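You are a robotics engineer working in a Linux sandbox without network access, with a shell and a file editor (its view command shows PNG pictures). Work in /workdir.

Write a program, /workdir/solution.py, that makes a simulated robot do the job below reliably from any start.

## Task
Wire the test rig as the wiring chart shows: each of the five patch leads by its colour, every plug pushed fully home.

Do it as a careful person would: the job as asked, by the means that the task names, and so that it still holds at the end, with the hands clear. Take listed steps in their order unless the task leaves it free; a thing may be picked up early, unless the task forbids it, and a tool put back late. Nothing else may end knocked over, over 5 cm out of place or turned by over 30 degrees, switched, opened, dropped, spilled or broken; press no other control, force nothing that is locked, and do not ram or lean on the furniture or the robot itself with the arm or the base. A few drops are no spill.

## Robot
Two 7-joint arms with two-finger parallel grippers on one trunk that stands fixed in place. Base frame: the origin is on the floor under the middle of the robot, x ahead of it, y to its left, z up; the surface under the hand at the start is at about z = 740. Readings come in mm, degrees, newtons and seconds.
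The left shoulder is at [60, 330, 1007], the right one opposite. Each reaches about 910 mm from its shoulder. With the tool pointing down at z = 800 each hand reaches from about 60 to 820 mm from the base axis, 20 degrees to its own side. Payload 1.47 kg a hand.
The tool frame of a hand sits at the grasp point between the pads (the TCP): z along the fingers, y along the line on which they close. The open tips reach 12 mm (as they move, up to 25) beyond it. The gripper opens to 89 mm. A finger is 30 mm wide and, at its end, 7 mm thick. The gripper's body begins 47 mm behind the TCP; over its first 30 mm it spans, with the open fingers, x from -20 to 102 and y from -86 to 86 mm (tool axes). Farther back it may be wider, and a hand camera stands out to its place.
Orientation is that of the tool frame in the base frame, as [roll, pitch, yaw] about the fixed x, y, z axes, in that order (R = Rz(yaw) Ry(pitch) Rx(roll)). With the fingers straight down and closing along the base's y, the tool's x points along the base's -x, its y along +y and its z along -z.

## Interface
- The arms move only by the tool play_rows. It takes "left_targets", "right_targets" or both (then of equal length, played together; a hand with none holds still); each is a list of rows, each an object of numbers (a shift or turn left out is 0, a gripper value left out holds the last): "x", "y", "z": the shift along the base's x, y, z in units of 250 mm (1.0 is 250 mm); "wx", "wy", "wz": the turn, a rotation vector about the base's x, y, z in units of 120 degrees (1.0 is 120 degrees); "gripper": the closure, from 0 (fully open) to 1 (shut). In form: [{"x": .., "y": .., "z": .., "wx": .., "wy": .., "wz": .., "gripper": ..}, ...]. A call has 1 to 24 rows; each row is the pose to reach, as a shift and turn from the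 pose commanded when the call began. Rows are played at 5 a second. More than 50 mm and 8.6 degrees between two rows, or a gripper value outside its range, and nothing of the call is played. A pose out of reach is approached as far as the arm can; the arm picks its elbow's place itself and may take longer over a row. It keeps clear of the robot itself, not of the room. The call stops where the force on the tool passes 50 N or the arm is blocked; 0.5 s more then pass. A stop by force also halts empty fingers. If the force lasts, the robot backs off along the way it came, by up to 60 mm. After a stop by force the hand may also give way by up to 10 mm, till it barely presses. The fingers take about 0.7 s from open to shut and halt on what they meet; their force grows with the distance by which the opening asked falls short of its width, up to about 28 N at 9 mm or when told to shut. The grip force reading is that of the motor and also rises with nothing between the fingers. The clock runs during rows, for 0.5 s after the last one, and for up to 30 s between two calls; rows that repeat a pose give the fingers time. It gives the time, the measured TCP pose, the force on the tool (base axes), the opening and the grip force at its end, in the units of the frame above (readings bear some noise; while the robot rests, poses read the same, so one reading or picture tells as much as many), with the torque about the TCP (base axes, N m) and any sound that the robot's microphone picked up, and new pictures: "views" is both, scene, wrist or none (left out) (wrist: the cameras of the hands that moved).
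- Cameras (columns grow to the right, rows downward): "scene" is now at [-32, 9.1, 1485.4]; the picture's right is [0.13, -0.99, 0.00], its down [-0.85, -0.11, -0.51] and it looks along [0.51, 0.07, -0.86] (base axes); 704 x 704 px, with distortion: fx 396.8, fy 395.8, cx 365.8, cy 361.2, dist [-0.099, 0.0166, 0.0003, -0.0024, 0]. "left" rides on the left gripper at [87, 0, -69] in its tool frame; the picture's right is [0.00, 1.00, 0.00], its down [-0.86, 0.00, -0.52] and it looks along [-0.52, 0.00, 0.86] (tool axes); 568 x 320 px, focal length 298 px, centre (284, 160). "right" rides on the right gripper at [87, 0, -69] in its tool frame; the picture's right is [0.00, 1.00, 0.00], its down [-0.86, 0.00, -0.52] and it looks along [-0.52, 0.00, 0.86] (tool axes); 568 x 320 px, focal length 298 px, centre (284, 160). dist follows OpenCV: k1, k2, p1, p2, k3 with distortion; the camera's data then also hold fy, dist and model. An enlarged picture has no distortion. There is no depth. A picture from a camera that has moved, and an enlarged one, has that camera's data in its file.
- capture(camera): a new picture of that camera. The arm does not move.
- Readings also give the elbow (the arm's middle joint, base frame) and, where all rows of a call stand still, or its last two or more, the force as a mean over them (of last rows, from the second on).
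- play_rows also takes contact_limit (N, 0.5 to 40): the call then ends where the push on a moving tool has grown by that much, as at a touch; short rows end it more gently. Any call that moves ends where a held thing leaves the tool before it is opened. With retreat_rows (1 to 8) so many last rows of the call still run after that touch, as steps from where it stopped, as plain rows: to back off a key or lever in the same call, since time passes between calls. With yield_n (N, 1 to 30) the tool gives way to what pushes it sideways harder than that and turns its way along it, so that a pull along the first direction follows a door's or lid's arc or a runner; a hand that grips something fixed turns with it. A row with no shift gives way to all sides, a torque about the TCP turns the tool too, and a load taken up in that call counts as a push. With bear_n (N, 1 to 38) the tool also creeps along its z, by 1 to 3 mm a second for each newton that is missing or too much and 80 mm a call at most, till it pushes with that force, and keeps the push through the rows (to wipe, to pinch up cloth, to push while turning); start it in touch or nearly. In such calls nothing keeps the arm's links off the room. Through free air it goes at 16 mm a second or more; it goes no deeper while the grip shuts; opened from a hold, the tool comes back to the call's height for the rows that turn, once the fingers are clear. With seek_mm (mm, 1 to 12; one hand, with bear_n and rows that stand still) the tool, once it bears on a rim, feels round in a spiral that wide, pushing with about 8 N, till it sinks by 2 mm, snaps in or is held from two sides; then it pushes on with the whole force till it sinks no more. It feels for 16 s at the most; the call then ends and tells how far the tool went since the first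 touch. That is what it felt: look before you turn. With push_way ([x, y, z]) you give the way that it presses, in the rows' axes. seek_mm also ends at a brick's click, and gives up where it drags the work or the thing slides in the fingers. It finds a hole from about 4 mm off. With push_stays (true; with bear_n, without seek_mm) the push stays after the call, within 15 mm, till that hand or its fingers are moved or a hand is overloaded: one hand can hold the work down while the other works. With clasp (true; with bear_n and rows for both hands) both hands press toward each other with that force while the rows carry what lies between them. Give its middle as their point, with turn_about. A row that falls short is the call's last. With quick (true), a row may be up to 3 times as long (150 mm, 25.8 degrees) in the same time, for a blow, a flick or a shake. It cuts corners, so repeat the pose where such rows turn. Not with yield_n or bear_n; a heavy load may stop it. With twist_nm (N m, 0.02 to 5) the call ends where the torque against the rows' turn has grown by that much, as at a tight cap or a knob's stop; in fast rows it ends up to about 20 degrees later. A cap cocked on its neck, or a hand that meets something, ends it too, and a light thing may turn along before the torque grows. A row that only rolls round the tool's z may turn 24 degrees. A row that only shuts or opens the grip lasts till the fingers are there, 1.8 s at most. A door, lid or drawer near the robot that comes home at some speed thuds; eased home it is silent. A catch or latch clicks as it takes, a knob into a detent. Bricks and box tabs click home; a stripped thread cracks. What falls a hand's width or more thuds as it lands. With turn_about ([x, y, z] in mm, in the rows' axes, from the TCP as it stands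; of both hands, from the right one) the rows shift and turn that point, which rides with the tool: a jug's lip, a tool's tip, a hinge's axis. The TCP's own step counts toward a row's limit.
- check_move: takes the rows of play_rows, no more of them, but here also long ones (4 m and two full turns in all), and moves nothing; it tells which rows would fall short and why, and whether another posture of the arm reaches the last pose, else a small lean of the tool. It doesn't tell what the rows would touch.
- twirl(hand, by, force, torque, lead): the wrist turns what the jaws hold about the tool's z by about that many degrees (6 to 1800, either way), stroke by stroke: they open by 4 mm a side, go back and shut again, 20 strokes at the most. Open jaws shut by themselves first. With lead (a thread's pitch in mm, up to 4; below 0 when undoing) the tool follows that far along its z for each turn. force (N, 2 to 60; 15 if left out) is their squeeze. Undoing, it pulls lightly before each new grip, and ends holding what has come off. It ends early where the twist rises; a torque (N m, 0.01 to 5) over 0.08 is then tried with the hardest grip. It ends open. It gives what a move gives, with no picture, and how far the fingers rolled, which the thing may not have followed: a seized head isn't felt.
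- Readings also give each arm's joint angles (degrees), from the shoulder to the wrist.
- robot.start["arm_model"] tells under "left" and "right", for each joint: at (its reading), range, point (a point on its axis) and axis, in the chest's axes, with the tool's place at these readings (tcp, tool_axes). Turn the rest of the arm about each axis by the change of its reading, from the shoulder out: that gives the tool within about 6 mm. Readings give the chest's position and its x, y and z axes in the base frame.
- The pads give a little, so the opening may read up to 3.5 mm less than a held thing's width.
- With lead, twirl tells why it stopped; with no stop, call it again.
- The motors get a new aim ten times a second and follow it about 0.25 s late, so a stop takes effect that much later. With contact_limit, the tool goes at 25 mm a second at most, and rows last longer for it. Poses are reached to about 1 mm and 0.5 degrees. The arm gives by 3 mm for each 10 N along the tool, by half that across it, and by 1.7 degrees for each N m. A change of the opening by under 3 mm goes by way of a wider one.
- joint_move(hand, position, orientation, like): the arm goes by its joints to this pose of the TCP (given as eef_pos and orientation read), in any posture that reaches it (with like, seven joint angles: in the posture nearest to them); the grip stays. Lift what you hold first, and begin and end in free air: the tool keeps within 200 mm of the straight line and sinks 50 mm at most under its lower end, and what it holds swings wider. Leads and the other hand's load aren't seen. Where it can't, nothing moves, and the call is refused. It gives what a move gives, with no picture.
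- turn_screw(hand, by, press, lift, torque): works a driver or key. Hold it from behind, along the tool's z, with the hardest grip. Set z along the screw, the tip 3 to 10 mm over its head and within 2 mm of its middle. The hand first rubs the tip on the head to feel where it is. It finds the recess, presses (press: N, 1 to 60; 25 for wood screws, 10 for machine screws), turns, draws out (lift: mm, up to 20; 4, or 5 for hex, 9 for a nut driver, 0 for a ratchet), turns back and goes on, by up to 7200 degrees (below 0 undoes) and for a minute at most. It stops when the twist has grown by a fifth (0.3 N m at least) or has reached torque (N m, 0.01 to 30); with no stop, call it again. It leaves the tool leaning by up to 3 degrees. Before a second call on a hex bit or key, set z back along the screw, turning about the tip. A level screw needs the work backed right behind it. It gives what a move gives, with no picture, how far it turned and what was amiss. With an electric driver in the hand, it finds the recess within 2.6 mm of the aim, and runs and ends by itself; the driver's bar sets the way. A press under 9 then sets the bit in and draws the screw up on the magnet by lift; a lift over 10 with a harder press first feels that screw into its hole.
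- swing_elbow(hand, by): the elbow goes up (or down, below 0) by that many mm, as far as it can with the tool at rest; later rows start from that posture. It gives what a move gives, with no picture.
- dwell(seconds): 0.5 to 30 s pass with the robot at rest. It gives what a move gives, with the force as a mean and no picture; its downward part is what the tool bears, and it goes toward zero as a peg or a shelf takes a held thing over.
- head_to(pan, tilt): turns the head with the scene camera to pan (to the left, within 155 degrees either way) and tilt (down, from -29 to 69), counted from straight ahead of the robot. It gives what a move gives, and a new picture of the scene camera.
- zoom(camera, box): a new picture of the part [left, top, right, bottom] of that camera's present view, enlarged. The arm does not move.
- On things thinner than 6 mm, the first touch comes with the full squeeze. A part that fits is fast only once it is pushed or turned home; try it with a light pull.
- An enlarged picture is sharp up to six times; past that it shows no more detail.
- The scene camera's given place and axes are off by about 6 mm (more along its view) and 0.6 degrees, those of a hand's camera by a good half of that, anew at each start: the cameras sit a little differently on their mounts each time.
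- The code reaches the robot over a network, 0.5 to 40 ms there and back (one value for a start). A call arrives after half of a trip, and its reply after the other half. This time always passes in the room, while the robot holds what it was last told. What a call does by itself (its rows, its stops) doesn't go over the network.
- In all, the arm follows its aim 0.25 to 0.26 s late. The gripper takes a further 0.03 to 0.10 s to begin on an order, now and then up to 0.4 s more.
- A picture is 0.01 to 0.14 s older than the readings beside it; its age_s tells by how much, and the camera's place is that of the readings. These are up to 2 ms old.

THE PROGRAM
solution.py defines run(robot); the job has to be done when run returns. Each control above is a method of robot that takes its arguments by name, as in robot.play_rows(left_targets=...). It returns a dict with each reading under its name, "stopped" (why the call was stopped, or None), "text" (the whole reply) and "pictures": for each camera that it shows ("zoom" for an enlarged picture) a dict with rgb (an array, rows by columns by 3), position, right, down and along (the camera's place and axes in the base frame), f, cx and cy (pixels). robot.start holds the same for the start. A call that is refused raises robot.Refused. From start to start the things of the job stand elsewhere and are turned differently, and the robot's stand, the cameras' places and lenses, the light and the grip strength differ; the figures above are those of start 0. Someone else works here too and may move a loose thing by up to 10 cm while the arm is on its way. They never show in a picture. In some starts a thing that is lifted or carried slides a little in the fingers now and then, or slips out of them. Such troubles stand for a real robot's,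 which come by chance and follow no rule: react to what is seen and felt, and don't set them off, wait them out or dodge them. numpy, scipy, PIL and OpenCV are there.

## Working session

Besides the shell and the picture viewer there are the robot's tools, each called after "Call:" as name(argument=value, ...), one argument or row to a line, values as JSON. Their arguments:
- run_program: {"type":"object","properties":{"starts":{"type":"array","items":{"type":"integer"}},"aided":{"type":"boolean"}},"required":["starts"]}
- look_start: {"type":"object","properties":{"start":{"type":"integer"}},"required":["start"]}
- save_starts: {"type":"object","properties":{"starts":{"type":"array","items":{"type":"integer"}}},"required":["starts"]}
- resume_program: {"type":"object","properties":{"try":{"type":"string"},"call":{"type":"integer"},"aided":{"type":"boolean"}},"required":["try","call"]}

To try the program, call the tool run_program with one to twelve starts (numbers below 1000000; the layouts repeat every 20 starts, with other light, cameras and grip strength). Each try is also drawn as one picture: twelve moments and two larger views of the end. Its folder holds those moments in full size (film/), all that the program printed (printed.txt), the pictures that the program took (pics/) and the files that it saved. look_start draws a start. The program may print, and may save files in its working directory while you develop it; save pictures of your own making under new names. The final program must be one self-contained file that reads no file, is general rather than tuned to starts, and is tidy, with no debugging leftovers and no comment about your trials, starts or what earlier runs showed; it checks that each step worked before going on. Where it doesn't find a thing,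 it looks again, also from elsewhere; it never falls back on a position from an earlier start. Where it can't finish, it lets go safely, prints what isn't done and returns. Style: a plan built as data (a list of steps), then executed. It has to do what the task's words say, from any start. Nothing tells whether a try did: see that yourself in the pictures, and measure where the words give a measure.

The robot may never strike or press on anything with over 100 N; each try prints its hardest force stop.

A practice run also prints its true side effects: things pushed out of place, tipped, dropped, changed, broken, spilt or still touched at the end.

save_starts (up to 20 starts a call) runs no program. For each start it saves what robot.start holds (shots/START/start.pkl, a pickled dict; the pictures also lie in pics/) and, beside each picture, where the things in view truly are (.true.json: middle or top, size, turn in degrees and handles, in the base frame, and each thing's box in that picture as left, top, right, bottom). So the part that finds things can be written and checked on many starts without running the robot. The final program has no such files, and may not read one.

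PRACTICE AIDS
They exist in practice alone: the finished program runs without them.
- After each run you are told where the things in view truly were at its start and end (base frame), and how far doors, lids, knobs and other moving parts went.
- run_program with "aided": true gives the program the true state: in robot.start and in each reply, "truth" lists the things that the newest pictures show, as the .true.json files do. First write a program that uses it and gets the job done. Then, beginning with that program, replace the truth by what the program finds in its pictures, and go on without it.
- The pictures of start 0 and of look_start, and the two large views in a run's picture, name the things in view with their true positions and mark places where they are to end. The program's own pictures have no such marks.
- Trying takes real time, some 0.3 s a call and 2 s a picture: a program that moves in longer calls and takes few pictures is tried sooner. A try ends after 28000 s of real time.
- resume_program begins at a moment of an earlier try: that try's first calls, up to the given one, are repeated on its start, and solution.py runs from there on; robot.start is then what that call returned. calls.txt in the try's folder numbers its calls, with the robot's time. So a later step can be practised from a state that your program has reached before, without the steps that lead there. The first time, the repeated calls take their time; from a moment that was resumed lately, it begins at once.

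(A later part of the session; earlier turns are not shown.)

```bash
cd /workdir; cat src/a_head.py src/b_see.py
```

```text
"""Wire the test rig as its chart shows.

The head camera finds the rig and reads the chart.  Each plug is measured with a hand camera,
taken with a leaning grip so that it can be turned pin down, aimed by sight and pushed till it
snaps home.  While the first plug of a lead is carried, the second one hangs from it and is laid
on the free table in front of the rig, where it is picked up next.

Units are mm, degrees and newtons.  A hand's pose is [x, y, z, yaw, roll, lean]: at zero angles the
fingers point down with the camera toward the robot, and a positive lean tips the wrist away from
the camera's side.
"""
from collections import Counter, namedtuple
from contextlib import suppress
from functools import lru_cache
from itertools import islice, product

import cv2
import numpy as np
from scipy.ndimage import maximum_filter
from scipy.optimize import least_squares
from scipy.signal import fftconvolve
from scipy.spatial.transform import Rotation

# The rig in its own frame: from the middle of its foot, x to its back, y to the supply's end.
SOCKETS = {
    "SUPPLY +": (-12, 172, 75), "SUPPLY -": (-12, 124, 75), "SUPPLY EARTH": (-48, 148, 75),
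    "BRIDGE DC +": (22, 48, 55), "BRIDGE DC -": (-13, 48, 55), "BRIDGE EARTH": (-48, 12, 55),
    "BRIDGE OUT A": (22, -44, 55), "BRIDGE OUT B": (-30, -44, 55),
    "LOAD 20 OHM": (-10, -112, 55), "LOAD 10 OHM": (-10, -164, 55),
    "LOAD COM": (-48, -112, 55), "LOAD 5 OHM": (-48, -164, 55),
}
SOCKET_POINTS = np.array(list(SOCKETS.values()), float)
RING_RADIUS = 7.9
RING_COLOURS = {"+": "red", "-": "black", "EARTH": "green"}     # by the last word of a socket's name
RIG_BOXES = [
    ((-80, -205, 0), (80, 205, 15)),    # board
    ((-70, 88, 0), (70, 208, 75)),      # supply
    ((-70, -73, 0), (70, 77, 55)),      # bridge
    ((-70, -193, 0), (70, -83, 55)),    # load
    ((35, -186, 0), (68, -90, 87)),     # resistor
]
GREY_SPOTS = np.array([(x, -138, 55) for x in (-55, -45, -35, -15, -5)]
                      + [(x, y, 55) for x in (-15, 0, 15) for y in (-92, -184)], float)
TABLE_Z = 740.0

# The chart in its own frame: from the middle of its foot, x to its back.  Its diagram repeats
# the rig's sockets at nearly full size.
CHART_LEAN, CHART_HALF_WIDTH, CHART_HEIGHT = 28.0, 213.0, 306.0
CHART_UP = np.array([np.sin(np.radians(CHART_LEAN)), 0, np.cos(np.radians(CHART_LEAN))])
CHART_DOTS = (np.outer(0.99 * SOCKET_POINTS[:, 0] + 188, CHART_UP)
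              + np.outer(0.98 * SOCKET_POINTS[:, 1], [0, 1, 0]))

# A plug in its own frame: from the middle of its body, z along the pin.
FRONT, PIN = 15.0, 16.0                 # z of the body's front face, and the pin's length
PIN_RADIUS = 2.0
BODY = np.array([6.2, 6.2, 14.6])       # half sizes of the body's outline
ROUNDING = 2.5
BOOT = ((-16.5, 3.9), (-23.5, 2.8))     # z and radius at two places of the cone behind the body

# The gripper in the tool frame, with a margin.  The fingers' y counts from the pad's face.
PAD_CORNER = np.array([-15.3, 0.0, 25.0])
FINGER_BOXES = [
    ((-15.3, 0, -17), (15.3, 7, 25)),
    ((-9.5, 7, -20), (9.5, 13.5, 17.5)),
    ((-14, 0, -47), (14, 22, -17)),
]
HAND_BOXES = [
    ((-18, -69, -65), (18, 69, -36)),       # knuckles
    ((-29, -57, -90), (29, 57, -44)),       # body
    ((-41, -57, -150), (41, 57, -90)),
    ((-56, -5, -112), (-29, 26, -80)),      # box on its back
    ((72, -19, -100), (108, 19, -62)),      # camera
    ((35, -15, -128), (80, 15, -82)),
    ((-55, -55, -295), (55, 55, -150)),     # wrist
]
HAND_BOUNDS = ((-45, -90, -300), (110, 90, 30))

# For each lead colour but black: weights on log R, G, B, and the level that each sum has to pass.
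HUES = {
    "red": [((1, -1, 0), 0.70)],
    "green": [((-0.5, 1, -0.5), 0.40), ((-1, 1, 0), 0.25)],
    "yellow": [((0, 1, -1), 1.00), ((1, -1, 0), -0.15)],
    "blue": [((-0.25, -0.75, 1), 0.62)],
}
# For black, and for black that mirrors the light: the weight on any tint, and the level of darkness.
BLACKS = {"black": (1.5, 0.8), "shiny black": (4.0, 0.4)}
# The share of its level that a shade still has at a plug's edge.
PALEST = {"red": 0.6, "green": 0.7, "yellow": 0.6, "blue": 0.75, "black": 0.9, "shiny black": 0.9}
SHADES = {**{colour: [colour] for colour in HUES}, "black": list(BLACKS)}

TRAVEL_Z = 990.0        # a hand at this height passes over the wired rig
STAND_OFF = 50.0        # from a plug, for the last look before it is taken
HOVER = PIN + 18.0      # of a plug's front face over its socket, for aiming

# For the left hand, mirrored for the right: a point of the rig, the distance, and yaw, roll, lean.
CALIBRATION_VIEWS = [((-15, 110, 60), 270, (70, 0, 25)), ((-15, 70, 60), 250, (0, 0, 12)),
                     ((-15, 10, 55), 210, (0, 0, -25))]
LEANING_SLANTS = (60, 52, 68, 45, 36, 30)   # grips with which a plug can be put in
UPRIGHT_SLANTS = (15, 0)                    # grips that only serve to move it
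AIMS = [(0, 0), (0, 0), (1.5, 0), (-1.5, 0), (0, 1.5), (0, -1.5)]       # from the middle of a socket
EASY_POSTURE = [40, -40, -35, 135, -25, 90, -150]
LEFT_SHOULDER = np.array([60.0, 330.0, 1007.0])
ARM_GIVE = 0.15         # mm for each newton across the tool
WRIST_BEHIND = 260.0    # from the TCP
WRIST_ROOM = 250.0      # from the shoulder; any nearer, and the elbow folds up against its stop

SIDE = {"left": 1, "right": -1}
UP = np.array([0.0, 0.0, 1.0])
DOWN = np.diag([-1.0, 1.0, -1.0])

Frame = namedtuple("Frame", "at axes")
Box = namedtuple("Box", "frame low high")


class Trouble(Exception):
    """A step did not work; it may be tried again."""


# ---------------------------------------------------------------- geometry

def unit(v):
    return v / np.linalg.norm(v, axis=-1, keepdims=True)


def turn(vector):
    return Rotation.from_rotvec(np.asarray(vector, float), degrees=True).as_matrix()


def standing(x, y, z, yaw):
    return Frame(np.array([x, y, z], float), turn(UP * yaw))


def heading(frame):
    return np.degrees(np.arctan2(frame.axes[1, 0], frame.axes[0, 0]))


def outward(frame, points):
    """Points given in a frame, in the frame's parent."""
    return np.asarray(points, float) @ frame.axes.T + frame.at


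def inward(frame, points):
    return (np.asarray(points, float) - frame.at) @ frame.axes


def within(frame, other):
    """Another frame, as seen from a frame."""
    return Frame(inward(frame, other.at), frame.axes.T @ other.axes)


def attached(frame, local):
    return Frame(outward(frame, local.at), frame.axes @ local.axes)


def nudged(frame, change):
    """A frame shifted along and turned about its own axes."""
    return attached(frame, Frame(np.asarray(change[:3], float), turn(change[3:])))


def carrier(frame, local):
    """The frame from which a frame is seen as local."""
    axes = frame.axes @ local.axes.T
    return Frame(frame.at - axes @ local.at, axes)


def along(at, axis):
    """A frame with its z along an axis and its x as far up as it can be."""
    level = unit(np.cross(axis, UP - [1e-3, 0, 0]))
    return Frame(at, np.stack([np.cross(level, axis), level, axis], 1))


def angle_between(a, b):
    return np.degrees(np.arccos(np.clip(a @ b, -1, 1)))


def pin_tip(plug):
    return outward(plug, [0, 0, FRONT + PIN])


def closest_point(rays):
    """The point nearest to rays (origin, direction), and by how much it misses them."""
    across = [np.eye(3) - np.outer(d, d) for _, d in rays]
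    point = np.linalg.solve(sum(across), sum(a @ o for a, (o, _) in zip(across, rays)))
    return point, max(np.linalg.norm(a @ (point - o)) for a, (o, _) in zip(across, rays))


def inside(boxes, points):
    """Whether any of the points lies in any of the boxes."""
    return any(np.all((local > box.low) & (local < box.high), axis=-1).any()
               for box in boxes for local in [inward(box.frame, points)])


def crossings(box, eye, points):
    """Where the lines from an eye through points enter a box (1 is at the point), or infinity."""
    start = inward(box.frame, eye)
    ways = inward(box.frame, points) - start + 1e-9
    ends = np.stack([(box.low - start) / ways, (box.high - start) / ways])
    enter, leave = ends.min(axis=0).max(axis=-1), ends.max(axis=0).min(axis=-1)
    return np.where((enter < leave) & (leave > 0), enter, np.inf)


# ---------------------------------------------------------------- pictures

def camera_frame(picture):
    axes = np.stack([picture["right"], picture["down"], picture["along"]], 1)
    return Frame(np.array(picture["position"], float), Rotation.from_matrix(axes).as_matrix())


def sample(image, u, v):
    return cv2.remap(image, u.astype(np.float32), v.astype(np.float32), cv2.INTER_LINEAR,
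                     borderMode=cv2.BORDER_REPLICATE)


class View:
    """A picture without distortion, scaled so that the load's grey panel reads 1."""

    def __init__(self, picture, mount_error, grey):
        self.given = camera_frame(picture)
        self.camera, self.f = nudged(self.given, mount_error), picture["f"]
        self.fingers, self.blind = [], []       # boxes that hide a plug; boxes against which it is not told
        self.centre = np.array([picture["cx"], picture["cy"]]) - 0.5
        self.image = cv2.GaussianBlur(picture["rgb"].astype(np.float32), (0, 0), 0.7) / np.float32(grey)

    def pixels(self, points, camera=None):
        p = inward(camera or self.camera, points)
        return self.centre + self.f * p[..., :2] / np.maximum(p[..., 2:], 1.0)

    def scale(self, points):
        """Pixels to a mm at these points."""
        return self.f / np.maximum(inward(self.camera, points)[..., 2], 1.0)

    def shows(self, pixels, margin=0.0):
        size = np.array(self.image.shape[1::-1]) - 1
        return np.all((pixels >= margin) & (pixels <= size - margin), axis=-1)

    def ray(self, pixel):
        return self.camera.at, unit(self.camera.axes @ np.append((pixel - self.centre) / self.f, 1))

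    def colours(self, pixels):
        return sample(self.image, np.atleast_2d(pixels[..., 0]), np.atleast_2d(pixels[..., 1]))


def colour_level(rgb, colour, strictness=1.0):
    """How far pixels lie beyond the level from which they count as of a lead colour."""
    if colour in BLACKS:
        weight, level = BLACKS[colour]
        tint = np.maximum(np.ptp(rgb, axis=-1) - 0.03, 0)
        return -np.log(rgb.max(axis=-1) + weight * tint + 0.05) - strictness * level
    logs = np.log(rgb + 0.05)
    return np.min([logs @ np.float32(weights) - strictness * level for weights, level in HUES[colour]], axis=0)


def likeness(level):
    return np.clip(0.5 + level / 0.2, 0, 1)


def peak_offset(before, at, after):
    return np.clip(0.5 * (after - before) / np.maximum(2 * at - before - after, 1e-9), -0.5, 0.5)


# ---------------------------------------------------------------- the rig and the chart

def ring_map(view, plane, half_size, step, radius, width):
    """On a plane's grid: how well a circle's edge lies round each point, from 0 to 1."""
    a, b = np.meshgrid(*(np.arange(-h, h + step / 2, step) for h in half_size), indexing="ij")
    pixels = view.pixels(outward(plane, np.stack([a, b, 0 * a], -1)))
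    flat = cv2.GaussianBlur(np.sqrt(view.colours(pixels)), (0, 0), max(0.3 / step, 0.5))
    slope = (cv2.Sobel(flat, cv2.CV_32F, 0, 1) + 1j * cv2.Sobel(flat, cv2.CV_32F, 1, 0)) / (8 * step)
    edges = (slope ** 2).sum(axis=2) * view.shows(pixels)
    edges /= np.abs(edges) + 0.04 ** 2
    n = int((radius + 3 * width) / step)
    a, b = np.mgrid[-n:n + 1, -n:n + 1] * step
    ring = np.exp(-0.5 * ((np.hypot(a, b) - radius) / width) ** 2)
    return fftconvolve(edges, ring / ring.sum() * np.exp(-2j * np.arctan2(b, a)), "same").real


def ring_centre(view, guess, reach):
    """The middle of the socket ring near a point, at that point's height, or None."""
    step, half = 0.25, reach + RING_RADIUS + 2
    if not view.shows(view.pixels(guess), RING_RADIUS * view.scale(guess)):
        return None
    score = ring_map(view, Frame(guess, np.eye(3)), (half, half), step, RING_RADIUS, 0.5)
    rim = int((RING_RADIUS + 2) / step)
    inner = score[rim:-rim, rim:-rim]
    i, j = np.add(np.unravel_index(inner.argmax(), inner.shape), rim)
    if score[i, j] < 0.45:
        return None
    cell = [i + peak_offset(*score[i - 1:i + 2, j]), j + peak_offset(*score[i, j - 1:j + 2])]
    return guess + np.append(np.array(cell) * step - half, 0)


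def match_rings(view, pattern, guess, reach, plane, half_size):
    """The standing frame within reach (x, y, yaw) of a guess at which a pattern of rings fits
    best, and how well it fits."""
    score = ring_map(view, plane, half_size, 1.0, RING_RADIUS + 0.3, 1.0).astype(np.float32)
    eye = inward(plane, view.camera.at)
    best = np.array([*guess.at[:2], heading(guess)])
    for spans, steps, slack in ((reach, (5, 5, 1.5), 9), ((8, 8, 2), (1, 1, 0.5), 3)):
        blurred = cv2.GaussianBlur(maximum_filter(score, slack), (0, 0), 1.0)
        xs, ys, yaws = (c + np.arange(-s, s + d / 2, d) for c, s, d in zip(best, spans, steps))
        places = np.array(list(product(xs, ys, [guess.at[2]])))
        fits = []
        for yaw in yaws:
            p = inward(plane, places[:, None] + pattern @ turn(UP * yaw).T)
            p = eye + (p - eye) * (eye[2] / (eye[2] - p[..., 2:]))
            fits.append(sample(blurred, p[..., 1] + half_size[1], p[..., 0] + half_size[0]).mean(axis=1))
        k, i = np.unravel_index(np.argmax(fits), (len(yaws), len(places)))
        best = np.array([*places[i, :2], yaws[k]])
    return standing(best[0], best[1], guess.at[2], best[2]), float(fits[k][i])


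def match_rig(view, guess, reach):
    plane = Frame(guess.at + 55 * UP, np.eye(3))
    return match_rings(view, SOCKET_POINTS, guess, reach, plane, (reach[0] + 150, reach[1] + 220))


def match_chart(view, guess, reach):
    axes = guess.axes @ np.stack([CHART_UP, [0, 1, 0], np.cross(CHART_UP, [0, 1, 0])], 1)
    plane = Frame(outward(guess, 188 * CHART_UP), axes)
    return match_rings(view, CHART_DOTS, guess, reach, plane, (reach[0] + 120, reach[1] + 240))


def read_wiring(view, chart):
    """For each lead colour, the sockets whose dots in the chart's diagram have that colour."""
    spot = np.array([a * CHART_UP + [0, b, 0] for a, b in product((-2, -1, 0, 1, 2), repeat=2)])
    wiring = {colour: [] for colour in SHADES}
    for name, dot in zip(SOCKETS, CHART_DOTS):
        dot_pixels = view.pixels(outward(chart, dot + spot))
        rgb = np.median(view.colours(dot_pixels)[0], axis=0)
        levels = {colour: colour_level(rgb, colour, 0.55) for colour in wiring}
        colour = max(levels, key=levels.get)
        if levels[colour] > 0:
            wiring[colour].append(name)
    return wiring


def sight_rings(view, rig):
    """The numbers of the sockets whose rings a view shows near their places, and their pixels."""
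    centres = [ring_centre(view, point, 5) for point in outward(rig, SOCKET_POINTS)]
    numbers = [k for k, centre in enumerate(centres) if centre is not None]
    return numbers, view.pixels(np.reshape([centres[k] for k in numbers], (-1, 3)))


def adjust(rig, sightings):
    """The rig's frame and each camera's error on its mount that best explain the sightings:
    (camera, view, socket numbers, their pixels)."""
    cameras = sorted({sighting[0] for sighting in sightings})

    def split(x):
        return standing(*x[:4]), dict(zip(cameras, x[4:].reshape(-1, 6)))

    def misfit(x):
        frame, errors = split(x)
        parts = [[(x[2] - TABLE_Z) / 2.0]]
        for camera, error in errors.items():
            parts.append(error / np.repeat((6, 0.6) if camera == "scene" else (3.5, 0.35), 3))
        for camera, view, numbers, pixels in sightings:
            points = outward(frame, SOCKET_POINTS[numbers])
            miss = (view.pixels(points, nudged(view.given, errors[camera])) - pixels) / view.scale(points)[:, None]
            parts.append(miss.ravel() / (0.4 if camera == "scene" else 0.2))
        return np.concatenate(parts)

    start = np.concatenate([rig.at, [heading(rig)], np.zeros(6 * len(cameras))])
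    rough = least_squares(misfit, start)
    return split(least_squares(misfit, rough.x, loss="soft_l1").x)


# ---------------------------------------------------------------- plugs

def plug_spots(view, colour, scale):
    """Places in a picture that look like a plug's body: (score, pixel, direction of the pin)."""
    zoom = 0.5 / scale
    glare = cv2.getStructuringElement(cv2.MORPH_ELLIPSE, (2 * int(5 * scale) + 1,) * 2)
    level = cv2.morphologyEx(colour_level(view.image, colour, (1 + PALEST[colour]) / 2), cv2.MORPH_CLOSE, glare)
    like = cv2.resize(likeness(level), None, fx=zoom, fy=zoom, interpolation=cv2.INTER_AREA)
    v, u = np.mgrid[-28:29:2, -28:29:2]
    angles = np.radians(np.arange(0, 360, 15))
    responses = []
    for angle in angles:
        along = u * np.cos(angle) + v * np.sin(angle)
        side = np.abs(v * np.cos(angle) - u * np.sin(angle))
        parts = ((0.85, (side <= 4.5) & (np.abs(along) <= 12)),
                 (0.15, (side <= 1.5) & (along >= -24) & (along <= -16)),
                 (-0.5, (side >= 10) & (side <= 13) & (np.abs(along) <= 18)),
                 (-0.3, (side <= 6) & (along >= 21) & (along <= 26)),
                 (-0.25, (side >= 6) & (side <= 11) & (along >= -25) & (along <= -20)))
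        kernel = sum(weight * mask / mask.sum() for weight, mask in parts)
        responses.append(cv2.filter2D(like, -1, kernel.astype(np.float32), borderType=cv2.BORDER_REPLICATE))
    best, which = np.max(responses, axis=0), np.argmax(responses, axis=0)
    spots = []
    for v, u in np.argwhere((best == maximum_filter(best, 7)) & (best > 0.42)):
        pixel, angle = (np.array([u, v]) + 0.5) / zoom - 0.5, angles[which[v, u]]
        spots.append((float(best[v, u]), pixel, np.array([np.cos(angle), np.sin(angle)])))
    kept = []
    for spot in sorted(spots, key=lambda s: -s[0]):
        if all(np.linalg.norm(spot[1] - other[1]) > 12 * scale for other in kept):
            kept.append(spot)
    return kept


def outline(view, plug, colour):
    """Points on the outline of a plug where a view can show it, and their outward normals."""
    eye = inward(plug, view.camera.at)
    sight = along(eye, unit(-eye))

    def flat(points):
        p = inward(sight, points)
        return (p[..., :2] / p[..., 2:] * np.linalg.norm(eye)).astype(np.float32)

    core = np.array(list(product((-1, 1), repeat=3))) * (BODY - ROUNDING)
    hull = core[cv2.convexHull(flat(core), returnPoints=False)[:, 0]]
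    points, normals = [], []
    for a, b in zip(hull, np.roll(hull, -1, axis=0)):
        normal = unit(np.cross(b - a, a - eye))
        normal *= np.sign(normal @ a)
        count = int(np.linalg.norm(flat(b) - flat(a)) / (2.0 if a[2] != b[2] else 0.8))
        for share in (np.arange(count) + 0.5) / max(count, 1):
            points.append(a + share * (b - a) + ROUNDING * normal)
            normals.append(normal)
    across = unit(np.cross(UP, eye) + 1e-9)
    clear = [p[2] > 0 or abs(p @ across) > BOOT[0][1] + 0.6 for p in points]
    for (z, radius), normal in product(np.linspace(*BOOT, 5), (across, -across)):
        points.append(z * UP + radius * normal)
        normals.append(normal)
        clear.append(cv2.pointPolygonTest(flat(hull), flat(points[-1]).tolist(), True) < -ROUNDING - 0.8)
    points, normals = outward(plug, points)[clear], (normals @ plug.axes.T)[clear]
    seen = view.shows(view.pixels(points), 4)
    for boxes, depth in ((view.fingers, 1e6 if colour in BLACKS else 1), (view.blind, 1e6)):
        for box in boxes:
            seen &= crossings(box, view.camera.at, points - normals) > depth
    return points[seen], normals[seen]


def find_edges(view, plug, colour, reach):
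    """Along the outline's normals: how many mm farther out the colour ends, and how surely."""
    points, normals = outline(view, plug, colour)
    if not len(points):
        return points, normals, np.zeros(0), np.zeros(0)
    step, pad = 0.2, 5
    offsets = np.arange(-round(reach / step) - pad, round(reach / step) + pad + 1) * step
    lines = points[:, None] + normals[:, None] * offsets[:, None]
    beside = 0.4 * np.cross(normals, unit(points - view.camera.at))[:, None]
    rgb = sum(view.colours(view.pixels(lines + k * beside)) for k in (-1, 0, 1)) / 3
    level = colour_level(rgb, colour, PALEST[colour])
    inside, outside = level[:, :-2 * pad], level[:, 2 * pad:]
    sure = likeness(inside) * np.clip((inside - outside - 0.05) / 0.2, 0, 1)
    root = np.sqrt(rgb)
    slope = np.linalg.norm(root[:, pad + 1:1 - pad] - root[:, pad - 1:-1 - pad], axis=2)
    offsets = offsets[pad:-pad]
    score = slope * sure * (1 - 0.7 * likeness(outside)) * np.exp(-0.7 * (offsets / reach) ** 2)
    best = np.clip(np.argmax(score, axis=1), 1, len(offsets) - 2)
    rows = np.arange(len(points))
    found = offsets[best] + step * peak_offset(*(slope[rows, best + k] for k in (-1, 0, 1)))
    return points, normals, found, sure[rows, best] * np.clip(slope[rows, best] / 0.03, 0, 1)


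def outline_share(view, plug, colour):
    """The share of a plug's outline that lies on edges of its colour."""
    _, _, found, sure = find_edges(view, plug, colour, 1.5)
    return float(np.sum(sure * np.exp(-(found / 0.7) ** 2)) / max(len(found), 12))


def fit_plug(views, plug, colour, prior=None, slack=(30, 30, 30, 60, 60, 30), reaches=(5, 3, 2, 1.2, 1)):
    """Move a plug's frame till its outline lies on the colour's edges in all views.  Slack says how
    far it may be from the prior, along and about the prior's axes.  Also gives each view's share
    of the outline that fits."""
    prior = prior or plug
    for reach in reaches:
        edges = [find_edges(view, plug, colour, reach) for view in views]
        points, normals, found, sure = map(np.concatenate, zip(*edges))
        levers = np.radians(np.cross(points - plug.at, normals))
        slopes = np.vstack([np.hstack([normals @ prior.axes, levers @ prior.axes]), np.eye(6)])
        local = within(prior, plug)
        turned = np.degrees(np.cross(UP, local.axes[:, 2])) + heading(local) * UP
        wanted = np.concatenate([found, -local.at, -turned])
        change = np.zeros(6)
        for _ in range(5):
            left = (wanted - slopes @ change)[:-6]
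            weight = np.append(np.sqrt(sure / (1 + (left / (0.25 * reach)) ** 2)) / 0.6, 1 / np.array(slack))
            change = np.linalg.lstsq(slopes * weight[:, None], wanted * weight, rcond=None)[0]
        plug = attached(prior, Frame(local.at + change[:3], turn(change[3:]) @ local.axes))
    return plug, np.array([outline_share(view, plug, colour) for view in views])


def stereo_plugs(views, colour, near, solids):
    """The plugs of a colour that two views show round a point, outside some solid boxes, as
    (share of the outline that fits, plug), the clearest first."""
    spots = [plug_spots(view, colour, view.scale(near))[:7] for view in views]
    finds = []
    for (_, pixel, way), (_, other_pixel, _) in product(*spots):
        rays = [views[0].ray(pixel), views[1].ray(other_pixel)]
        middle, miss = closest_point(rays)
        if miss > 5 or middle[2] > TABLE_Z + 160 or inside(solids, middle + 15 * UP):
            continue
        sight = rays[0][1]
        flat = unit(views[0].ray(pixel + way)[1] - sight)
        fits = []
        for sign, dip, roll in product((1, -1), np.radians([-30, 0, 30, 60]), (-20, 20)):
            start = along(middle, unit(sign * flat * np.cos(dip) + sight * np.sin(dip)))
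            fits.append(fit_plug(views, nudged(start, [0, 0, 0, 0, 0, roll]), colour, reaches=(6, 4, 3, 2)))
        plug, shares = fit_plug(views, max(fits, key=lambda fit: fit[1].sum())[0], colour, reaches=(2, 1.2, 1))
        whole = all(view.shows(view.pixels(plug.at), FRONT * view.scale(plug.at)) for view in views)
        sunk = inside(solids, plug.at + [(5, 0, 0), (-5, 0, 0), (0, 5, 0), (0, -5, 0)])
        needed = 0.62 if plug.at[2] < TABLE_Z + 30 else 0.72
        if whole and not sunk and shares.min() > 0.3 and shares.mean() > needed:
            finds.append((shares.mean(), plug))
    kept = []
    for share, plug in sorted(finds, key=lambda find: -find[0]):
        if all(np.linalg.norm(plug.at - other.at) > 11 for _, other in kept):
            kept.append((share, plug))
    return kept


def standing_plug(views, colour, socket, ring_colour):
    """The plug of a colour that stands in the socket at a point, or None."""
    home = Frame(socket + FRONT * UP, DOWN)
    for view in views:
        view.blind = [Box(Frame(socket, np.eye(3)), (-9, -9, 0), (9, 9, 2))] if colour == ring_colour else []
    fits = [fit_plug(views, nudged(home, [0, 0, -rise, 0, 0, roll]), colour, home, (0.5, 0.5, 10, 1, 1, 60), (3, 2, 1))
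            for rise, roll in product((0, 5, 10), (0, 22, 45, -22))]
    plug, shares = max(fits, key=lambda fit: fit[1].sum())
    return plug if shares.sum() > 0.9 else None


def held_plug(views, colour, prior, width):
    """The plug between the pads, where it may have slid and turned.  A wide grip is on its edges."""
    fits = []
    for tilts in ((0, -20, 20), (-42, 42)):
        for slide, tilt, roll in product((0, -7, 7), tilts, (0,) if width < 14.5 else (-35, 35)):
            start = nudged(nudged(prior, [0, 0, slide, 0, tilt, 0]), [0, 0, 0, 0, 0, roll])
            fits.append(fit_plug(views, start, colour, prior, (8, 1, 8, 2, 25 + abs(tilt), 3 + abs(roll))))
        plug, shares = max(fits, key=lambda fit: fit[1].sum())
        if shares.min() > 0.75:
            break
    return plug, shares


def follow_pin(view, plug):
    """A plug's frame, tipped about its y if the pin's edges then clearly fit better to a side view."""
    def fit(frame):
        across = unit(np.cross(frame.axes[:, 2], frame.at - view.camera.at))
        axis = outward(frame, np.outer(FRONT + np.arange(2, PIN - 2, 0.5), UP))
        lines = axis[:, None] + np.outer(np.add.outer([-PIN_RADIUS, PIN_RADIUS], [-0.35, 0.35]), across)
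        steps = np.linalg.norm(np.diff(np.sqrt(view.colours(view.pixels(lines))), axis=1)[:, ::2], axis=2)
        return np.mean(steps / (steps + 0.06))

    changes = np.array(list(product(np.arange(-1, 1.1, 0.25), np.arange(-9, 9.1, 0.5))))
    frames = [nudged(nudged(plug, [shift, 0, FRONT, 0, tilt, 0]), [0, 0, -FRONT, 0, 0, 0]) for shift, tilt in changes]
    scores = [fit(frame) for frame in frames] - changes ** 2 @ [0.05, 0.001]
    return frames[scores.argmax()] if scores.max() > max(0.58, fit(plug) + 0.08) else plug


def cable_across(view, socket, colour):
    """Whether a view shows a cable of a colour close by the ring of the socket at a point."""
    circle = np.array([turn(UP * angle)[:, 0] for angle in range(0, 360, 4)])
    rgb = view.colours(view.pixels(socket + np.multiply.outer((10.5, 11, 11.5), circle)))
    return likeness(colour_level(rgb, colour, PALEST[colour])).mean() > 0.04


def clutter(views, plug):
    """How much contrast the views show beside a plug, where the fingers come down."""
    strips = [[(-BODY[0], side * y, z) for y in range(14, 23)] for side, z in product((1, -1), range(-15, 15, 3))]
    points = outward(along(plug.at, plug.axes[:, 2]), strips)
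    return sum(np.abs(np.diff(view.colours(view.pixels(points)), axis=1)).mean() for view in views)
```

```bash
cd /workdir; cat src/c_move.py
```

```text
# ---------------------------------------------------------------- the hands

def other_hand(hand):
    return "right" if hand == "left" else "left"


def tool_frame(pose):
    return Frame(np.array(pose[:3], float), Rotation.from_euler("ZXY", pose[3:], degrees=True).as_matrix() @ DOWN)


def tool_pose(hand, frame):
    """A tool frame as a pose whose yaw lies on the side to which that wrist turns freely."""
    yaw, roll, lean = Rotation.from_matrix(frame.axes @ DOWN).as_euler("ZXY", degrees=True)
    return np.array([*frame.at, SIDE[hand] * ((SIDE[hand] * yaw + 70) % 360 - 70), roll, lean])


def shifted(pose, by):
    return pose + np.append(by, np.zeros(3))


def drawn_back(pose, distance):
    """A pose moved back along the fingers."""
    return shifted(pose, -distance * tool_frame(pose).axes[:, 2])


def at_height(pose, z):
    return np.array([*pose[:2], z, *pose[3:]])


def eased(start, end, count):
    """Poses from one to another, with a gentle start and end."""
    return [start + (end - start) * (1 - np.cos(np.pi * k / count)) / 2 for k in range(1, count + 1)]


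def grip_frame(slant, depth):
    """A plug in the tool frame.  It lies at a slant to the pads' end, which stays behind the body's
    front face and reaches past the plug's axis by depth."""
    axes = turn([0, 90 - slant, 0])
    ahead = 3.5 - FRONT - 2 * PAD_CORNER[0] * np.cos(np.radians(slant))
    return Frame(PAD_CORNER + axes @ [depth, 0, ahead], axes)


def finger_boxes(width):
    boxes = []
    for box in FINGER_BOXES:
        corners = np.array(box, float) + [0, width / 2, 0]
        boxes += [np.sort(corners * [1, sign, 1], axis=0) for sign in (1, -1)]
    return boxes


@lru_cache(maxsize=None)
def gripper_points(width):
    grids = [np.meshgrid(*(np.linspace(a, b, int((b - a) / 11) + 2) for a, b in zip(*box)))
             for box in finger_boxes(width) + HAND_BOXES]
    return np.concatenate([np.reshape(grid, (3, -1)).T for grid in grids])


def collides(poses, width, obstacles):
    return inside(obstacles, np.concatenate([outward(tool_frame(pose), gripper_points(width)) for pose in poses]))


def cramp(hand, poses):
    """By how much the wrist comes too near to its shoulder on the way through poses."""
    wrists = [drawn_back(pose, WRIST_BEHIND)[:3] for a, b in zip(poses, poses[1:]) for pose in np.linspace(a, b, 5)]
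    return max(0, WRIST_ROOM - np.linalg.norm(wrists - LEFT_SHOULDER * [1, SIDE[hand], 1], axis=1).min())


class Body:
    """The robot's arms and head, with its latest readings."""

    def __init__(self, robot):
        self.robot, self.state = robot, robot.start
        self.sounds, self.at_rest = "", True

    def call(self, control, **arguments):
        try:
            reply = getattr(self.robot, control)(**arguments)
        except self.robot.Refused as reason:
            raise Trouble(f"{control} was refused: {reason}")
        self.sounds += "".join(line for line in reply["text"].splitlines() if line.startswith("heard"))
        if "left_eef_pos" in reply:
            self.state, self.at_rest = reply, False
        return reply

    def rest(self):
        """Let the last move die away."""
        if not self.at_rest:
            self.call("dwell", seconds=0.5)
            self.at_rest = True

    def frame(self, hand):
        axes = Rotation.from_euler("xyz", self.state[f"{hand}_orientation"], degrees=True).as_matrix()
        return Frame(np.array(self.state[f"{hand}_eef_pos"], float), axes)

    def pose(self, hand):
        return tool_pose(hand, self.frame(hand))

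    def width(self, hand):
        return self.state[f"{hand}_width"]

    def wound_up(self, hand):
        strays = np.abs(np.subtract(self.state[f"{hand}_joint angles"], EASY_POSTURE))
        return np.any(strays[[0, 2, 4]] > (50, 55, 100))

    def holds(self, hand):
        return 6 < self.width(hand) < 20 and self.state[f"{hand}_finger_force"] > 12

    def rows(self, hand, poses, step, sweep):
        """Rows through poses from where the hand is, each with the number of the pose it leads to."""
        start, last, rows = self.frame(hand), self.pose(hand), []
        for number, pose in enumerate(poses):
            way = pose - last
            count = max(1, int(np.ceil(max(np.linalg.norm(way[:3]) / step, np.abs(way[3:]).sum() / sweep))))
            for k in range(1, count + 1):
                frame = tool_frame(last + way * k / count)
                spin = Rotation.from_matrix(frame.axes @ start.axes.T).as_rotvec(degrees=True)
                values = np.append((frame.at - start.at) / 250, spin / 120).tolist()
                rows.append((number, dict(zip(("x", "y", "z", "wx", "wy", "wz"), values))))
            last = pose
        return rows

    def can_reach(self, hand, poses):
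        rows = [row for _, row in self.rows(hand, poses, 300, 50)]
        try:
            return "every row is in reach" in self.robot.check_move(**{f"{hand}_targets": rows})["text"]
        except self.robot.Refused:
            return False

    def move(self, hand, *poses, step=45.0, opening=None, touch=None):
        """Go through poses.  With touch (N), stop at a contact and tell whether there was one."""
        options = {"contact_limit": touch} if touch else {}
        grip = {} if opening is None else {"gripper": 1 - opening / 89}
        held = self.holds(hand) and opening is None
        for _ in range(6):
            rows = self.rows(hand, poses, step, 8.0)
            self.call("play_rows", **{f"{hand}_targets": [{**row, **grip} for _, row in rows[:24]]}, **options)
            if held and not self.holds(hand):
                raise Trouble("the plug left the fingers")
            if self.state["stopped"] or len(rows) <= 24:
                break
            poses = poses[rows[24][0]:]
        if self.state["stopped"] and touch:
            return True
        if self.state["stopped"] or np.linalg.norm(self.frame(hand).at - poses[-1][:3]) > 15:
            raise Trouble(f"the {hand} hand did not arrive: {self.state['stopped']}")
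        return False

    def settle(self, hand, local, target, tolerance):
        """Work off what a move left of the way, till a point of the tool is at a target."""
        for _ in range(4):
            miss = target - outward(self.frame(hand), local)
            if np.linalg.norm(miss * [1, 1, 0.4]) < tolerance:
                return
            if np.linalg.norm(miss) > 10:
                raise Trouble(f"the {hand} hand strays from its way")
            self.move(hand, shifted(self.pose(hand), 0.7 * miss))

    def unwind(self, hand, pose):
        """Go through free air to a pose, in a posture far from the joints' ends."""
        frame = tool_frame(pose)
        self.call("joint_move", hand=hand, position=frame.at.tolist(), like=EASY_POSTURE,
                  orientation=Rotation.from_matrix(frame.axes).as_euler("xyz", degrees=True).tolist())

    def grip(self, hand, opening):
        self.call("play_rows", **{f"{hand}_targets": [{"gripper": 1 - opening / 89}] * 2})

    def press(self, hand, force):
        """Push down, letting off the side load of the last push.  Gives the mm that the tool sank."""
        x, y, _ = np.multiply(self.state[f"{hand}_contact_force"], ARM_GIVE / 250).tolist()
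        height = self.frame(hand).at[2]
        self.call("play_rows", **{f"{hand}_targets": [{"x": x, "y": y}] * 8}, bear_n=force, push_way=[0, 0, -1])
        return height - self.frame(hand).at[2]


class Eyes:
    """The three cameras, with what is known of their mounts and their colour casts."""

    def __init__(self, body):
        self.body, self.pictures = body, dict(body.state["pictures"])
        self.mounts = {hand: within(body.frame(hand), camera_frame(self.pictures[hand])) for hand in SIDE}
        self.errors = {camera: np.zeros(6) for camera in self.pictures}
        self.greys = {camera: np.full(3, 150.0) for camera in self.pictures}

    def turn_head(self, point):
        x, y, z = point - self.pictures["scene"]["position"]
        pan, tilt = np.degrees([np.arctan2(y, x), np.arctan2(-z, np.hypot(x, y))])
        self.pictures["scene"] = self.body.call("head_to", pan=float(pan), tilt=float(min(tilt, 68)))["pictures"]["scene"]

    def aim(self, hand, point, distance, yaw, roll, lean):
        """The pose at which a hand's camera faces a point from a distance."""
        camera = attached(tool_frame([0, 0, 0, yaw, roll, lean]), self.mounts[hand])
        return np.array([*(point - outward(camera, distance * UP)), yaw, roll, lean])

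    def look(self, camera, point, span):
        """A view enlarged round a point so that its height spans that many mm there."""
        self.body.rest()
        whole = self.pictures[camera]
        frame = camera_frame(whole) if camera == "scene" else attached(self.body.frame(camera), self.mounts[camera])
        size = np.array(whole["rgb"].shape[1::-1])
        x, y, z = inward(nudged(frame, self.errors[camera]), point)
        half = size / 2 * np.clip(span * whole["f"] / z / size[1], 1 / 6, 0.98)
        middle = np.clip(np.array([whole["cx"], whole["cy"]]) + whole["f"] * np.array([x, y]) / z, half, size - half)
        box = np.round(np.append(middle - half, middle + half)).astype(int).tolist()
        picture = self.body.call("zoom", camera=camera, box=box)["pictures"]["zoom"]
        return View(picture, self.errors[camera], self.greys[camera])
```

```bash
cd /workdir; sed -n 1,290p src/d_job.py
```

```text
# ---------------------------------------------------------------- the job

class Job:
    """What is known of the bench, and the steps of the plan."""

    def __init__(self, robot):
        self.body = Body(robot)
        self.eyes = Eyes(self.body)
        self.rig = self.chart = None
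        self.sightings, self.overview = [], []
        self.wiring = {}        # socket: the colour it is to get
        self.seated = {}        # socket: the colour that is in it
        self.entered = {}       # socket: whether the pin that has gone into it has snapped
        self.colour = None      # of the lead in work
        self.hints = {}         # colour: where a loose plug of it was laid
        self.lays = Counter()   # colour: how often that was done
        self.missed = []        # the poses at which taking a plug has failed
        self.grips = {}         # hand: the plug that it holds, in the tool frame

    # ------------------------------------------------------------ getting about

    def socket(self, name):
        return outward(self.rig, SOCKETS[name])

    def seated_ends(self, colour):
        return [socket for socket in self.seated if self.seated[socket] == colour]

    def chart_box(self):
        board = attached(self.chart, Frame(np.zeros(3), turn([0, CHART_LEAN, 0])))
        return Box(board, (-8, -CHART_HALF_WIDTH - 8, -20), (60, CHART_HALF_WIDTH + 8, CHART_HEIGHT + 8))

    def solids(self):
        """The table, the chart and the rig."""
        return ([Box(self.rig, (-2000, -2000, -2000), (2000, 2000, 0)), self.chart_box()]
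                + [Box(self.rig, *corners) for corners in RIG_BOXES])

    def obstacles(self, plug_at):
        """What a hand has to keep off while it works on the plug at a point."""
        points = [point for point in map(self.socket, self.seated) if np.linalg.norm((point - plug_at)[:2]) > 5]
        return self.solids() + [Box(Frame(point, self.rig.axes), (-9, -9, 0), (9, 9, 48)) for point in points]

    def route(self, hand, pose):
        """Poses that lead to a pose: straight if it is near, else up, across over everything, and down."""
        start = self.body.pose(hand)
        tops = [at_height(end, TRAVEL_Z) for end in (start, pose) if end[2] < TRAVEL_Z - 10]
        return [pose] if np.abs(pose - start).max() < 25 else [*tops, pose]

    def travel(self, hand, pose, opening=None):
        self.body.move(hand, *self.route(hand, pose), opening=opening)

    def stand_by_pose(self, hand):
        """Beside the rig, out of the head's view, with the hand's camera on the sockets."""
        x, y, z = outward(self.rig, [-60, 370 * SIDE[hand], 170])
        return np.array([max(x, 320), y, z, 0, -50 * SIDE[hand], 0])

    def stands_by(self, hand):
        return self.rig and np.abs(self.body.pose(hand) - self.stand_by_pose(hand)).max() < 8

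    def stand_by(self, hand):
        if not self.stands_by(hand):
            if self.body.wound_up(hand):
                self.park(hand)
            self.travel(hand, self.stand_by_pose(hand))

    def clear_hands(self):
        for hand in SIDE:
            self.stand_by(hand)

    def park(self, hand):
        """Go high up at the robot's side, and bring the arm into an easy posture."""
        pose = np.array([330, 450 * SIDE[hand], 1060, 0, 0, 0])
        with suppress(Trouble):
            self.travel(hand, pose)
        self.body.unwind(hand, pose)

    def hand_for(self, *places):
        """The hand on the side of some places, once the other one is out of its way."""
        hand = "left" if inward(self.rig, places)[:, 1].sum() > 0 else "right"
        self.stand_by(other_hand(hand))
        if self.body.wound_up(hand):
            self.park(hand)
        return hand

    # ------------------------------------------------------------ the rig and the chart

    def learn_grey(self, camera, views):
        samples = [view.colours(pixels[view.shows(pixels, 2)])[0] for view in views
                   for pixels in [view.pixels(outward(self.rig, GREY_SPOTS))] if view.shows(pixels, 2).any()]
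        self.eyes.greys[camera] = self.eyes.greys[camera] * np.median(np.concatenate(samples), axis=0)

    def sight_rig(self, camera, point, span):
        view = self.eyes.look(camera, point, span)
        rig, _ = match_rig(view, self.rig, (15, 15, 3))
        numbers, pixels = sight_rings(view, rig)
        self.sightings.append((camera, view, numbers, pixels))
        return view, len(numbers)

    def adjust(self):
        self.rig, errors = adjust(self.rig, self.sightings)
        self.eyes.errors.update(errors)

    def find_rig(self):
        for y in (0, 300, -300):
            ahead = standing(440, y, TABLE_Z, 0)
            self.eyes.turn_head(ahead.at)
            rig, fit = match_rig(self.eyes.look("scene", ahead.at + 55 * UP, 800), ahead, (150, 220, 30))
            if fit > 0.35:
                self.rig, self.sightings = rig, []
                self.eyes.turn_head(rig.at)
                view, count = self.sight_rig("scene", rig.at + 55 * UP, 440)
                if count >= 6:
                    self.adjust()
                    return self.learn_grey("scene", [view])
        raise Trouble("the rig is not in sight")

    def read_chart(self):
        chart = attached(self.rig, standing(190, 0, 0, 0))
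        for span, reach in ((800, (100, 250, 21)), (480, (15, 15, 3))):
            view = self.eyes.look("scene", outward(chart, 188 * CHART_UP), span)
            chart, fit = match_chart(view, chart, reach)
        leads = read_wiring(view, chart)
        if fit < 0.3 or any(len(sockets) != 2 for sockets in leads.values()):
            raise Trouble("the chart cannot be read")
        self.chart = chart
        self.wiring = {socket: colour for colour, sockets in leads.items() for socket in sockets}

    def calibrate(self, hand):
        """Measure how a hand's camera sits, from views of the sockets."""
        side, views, count = SIDE[hand], [], 0
        for place, distance, angles in CALIBRATION_VIEWS:
            point = outward(self.rig, np.multiply(place, [1, side, 1]))
            self.body.move(hand, self.eyes.aim(hand, point, distance, *np.multiply(angles, [side, side, 1])))
            view, seen = self.sight_rig(hand, point, 0.7 * distance)
            views.append(view)
            count += seen
        self.stand_by(hand)
        if count < 15:
            raise Trouble(f"the {hand} camera sees too few sockets")
        self.adjust()
        self.sight_rig(hand, self.rig.at + 60 * UP, 200)
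        self.adjust()
        self.learn_grey(hand, views)

    def follow_rig(self):
        """Take the rig's new place if it has been moved."""
        view = self.eyes.look("scene", self.rig.at + 55 * UP, 620)
        (near, near_fit), (far, far_fit) = (match_rig(view, self.rig, reach) for reach in ((0, 0, 0), (110, 110, 15)))
        rig, fit = (far, far_fit) if far_fit > near_fit + 0.1 else (near, near_fit)
        if fit > 0.25 and np.abs(outward(rig, SOCKET_POINTS) - outward(self.rig, SOCKET_POINTS)).max() > 3.5:
            self.rig = rig

    # ------------------------------------------------------------ finding plugs

    def look_round(self):
        self.clear_hands()
        self.follow_rig()
        self.overview = [self.eyes.look("scene", outward(self.rig, [-30, 290 * side, 0]), 680) for side in (1, -1)]

    def likely_places(self, colour):
        """Where the head's pictures show something like a loose plug, the likeliest first."""
        doubtful = ([Box(self.rig, *corners) for corners in RIG_BOXES]
                    + [Box(tool_frame(self.stand_by_pose(hand)), *HAND_BOUNDS) for hand in SIDE])
        found = []
        for view, (rank, shade) in product(self.overview, enumerate(SHADES[colour])):
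            for score, pixel, _ in plug_spots(view, shade, view.scale(self.rig.at)):
                eye, way = view.ray(pixel)
                place = eye + way * (TABLE_Z + 12 - eye[2]) / way[2]
                x, y, _ = inward(self.rig, place)
                if -250 < x < 200 and abs(y) < 600 and crossings(self.chart_box(), eye, place) > 1:
                    doubt = any(crossings(box, eye, place) < 1 for box in doubtful)
                    found.append((score - 0.5 * doubt - 0.1 * rank, place))
        places = []
        for _, place in sorted(found, key=lambda f: -f[0]):
            if all(np.linalg.norm(place - other) > 70 for other in places):
                places.append(place)
        return places

    def places(self, colour):
        yield from [self.hints.pop(colour)] if colour in self.hints else self.likely_places(colour)[:1]
        self.look_round()
        yield from self.likely_places(colour)[:4]
        for x, y in product((-150, 30), (0, 300, -300)):
            yield outward(self.rig, [x, y, 12])

    def two_views(self, hand, place, back, lean, span):
        """A place as a hand sees it from two sides, or no views if it is out of reach."""
        poses = [np.array([place[0] - back, place[1] + y * SIDE[hand], TRAVEL_Z, 0, 0, lean]) for y in (80, -50)]
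        views = []
        for pose in poses if self.body.can_reach(hand, poses) else []:
            self.travel(hand, pose, 89)
            views.append(self.eyes.look(hand, place, span))
            views[-1].fingers = self.fingers(hand)
        return views

    def loose(self, plug):
        """Whether a plug is neither one that stands in a socket nor just a socket's ring."""
        gaps = np.linalg.norm(outward(self.rig, SOCKET_POINTS) + 8 * UP - plug.at, axis=1)
        return abs(plug.axes[2, 2]) < 0.6 or gaps.min() > 18

    def find_plugs(self, colour, socket):
        """Search till a loose plug of a colour is seen clearly.  Gives the hand that saw the best
        one, and the plugs there, the most freely lying first."""
        best = (0, "left", [])
        for place in self.places(colour):
            hand = self.hand_for(place, self.socket(socket))
            views = self.two_views(hand, place, 55, 10, 240)
            for shade in SHADES[colour] if views else []:
                finds = [find for find in stereo_plugs(views, shade, place, self.solids()) if self.loose(find[1])]
                if finds and finds[0][0] > best[0]:
                    plugs = [plug for share, plug in finds if share > finds[0][0] - 0.15]
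                    best = finds[0][0], hand, sorted(plugs, key=lambda plug: clutter(views, plug))
                if best[0] > 0.7:
                    return best[1:]
        return best[1:]

    def check_socket(self, views, socket):
        """Note whether the views show a socket's plug home.  Gives the plug if it stands there."""
        point, colour = self.socket(socket), self.wiring[socket]
        plug = standing_plug(views, colour, point, RING_COLOURS.get(socket.split()[-1]))
        self.seated.pop(socket, None)
        if plug and plug.at[2] - FRONT - point[2] < 1.7:
            self.seated[socket] = colour
        return plug

    def examine(self, socket):
        """Look closely at a socket.  Gives the hand that looked, and the plug if it stands there."""
        point = self.socket(socket)
        hand = self.hand_for(point)
        views = self.two_views(hand, point + 20 * UP, 110, -5, 90)
        return hand, views and self.check_socket(views, socket)

    def inspect(self):
        """Look whether the plugs are still home: from afar, then closely where there is a doubt."""
        self.clear_hands()
        self.follow_rig()
        views = [self.eyes.look(camera, outward(self.rig, [-15, y * side, 80]), span)
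                 for hand, side in SIDE.items() for camera, y, span in (("scene", 100, 230), (hand, 70, 170))]
        for socket in list(self.seated):
            self.check_socket(views, socket)
            if socket not in self.seated:
                self.examine(socket)
        self.clear_hands()

    # ------------------------------------------------------------ taking a plug

    def grasps(self, hand, plug, slants):
        """Ways to take a plug as (cost, grip, pose), the best first."""
        level = along(plug.at, plug.axes[:, 2])
        roll = heading(within(level, plug))
        ways = []
        for slant, depth, spin in product(slants, (8, 6, 4), range(-180, 180, 10)):
            grip = grip_frame(slant, depth)
            pose = tool_pose(hand, carrier(nudged(level, [0, 0, 0, 0, 0, spin]), grip))
            if abs(pose[4]) < 40 and -45 < pose[5] < 68:
                skew = abs((spin - roll + 45) % 90 - 45)
                cost = (abs(slant - slants[0]) / 8 + (8 - depth) / 4 + abs(pose[4]) / 15 + (skew / 12) ** 2
                        + abs(pose[3]) / 60)
                ways.append((cost, grip, pose))
        return sorted(ways, key=lambda way: way[0])

    def free_grasp(self, hand, plug, slants, opening):
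        """The best (grip, pose) for a plug that is free and in reach, or None."""
        lowest = min(pin_tip(plug)[2] - 1, plug.at[2] - np.abs(plug.axes[2]) @ BODY)
        ground = Box(standing(*plug.at[:2], min(lowest, plug.at[2] - 6.5), 0), (-60, -60, -20), (60, 60, 0))
        obstacles = self.obstacles(plug.at) + [ground]
        free = (way for way in self.grasps(hand, plug, slants)
                if all(np.abs(way[2] - missed).max() > 10 for missed in self.missed)
                and not collides([drawn_back(way[2], d) for d in (0, 25, STAND_OFF)], opening, obstacles))
        for _, grip, pose in islice(free, 4):
            if self.body.can_reach(hand, [*self.route(hand, drawn_back(pose, STAND_OFF)), pose]):
                return grip, pose
        return None

    def take(self, hand, plugs, colour, slants):
        """Take the first of some plugs that a hand can get at.  Tells whether there was one."""
        for plug in plugs:
            opening = 22 if abs(plug.axes[2, 2]) < 0.15 else 30
            way = self.free_grasp(hand, plug, slants, opening)
            if way:
                try:
                    self.stand_by(other_hand(hand))
                    self.travel(hand, drawn_back(way[1], STAND_OFF), opening)
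                    plug = self.sight_plug(hand, plug, colour)
                    way = self.free_grasp(hand, plug, slants, opening) or way
                    self.close_on(hand, plug, *way)
                except Trouble:
                    self.missed.append(way[1])
                    raise
                return True
        return False
```

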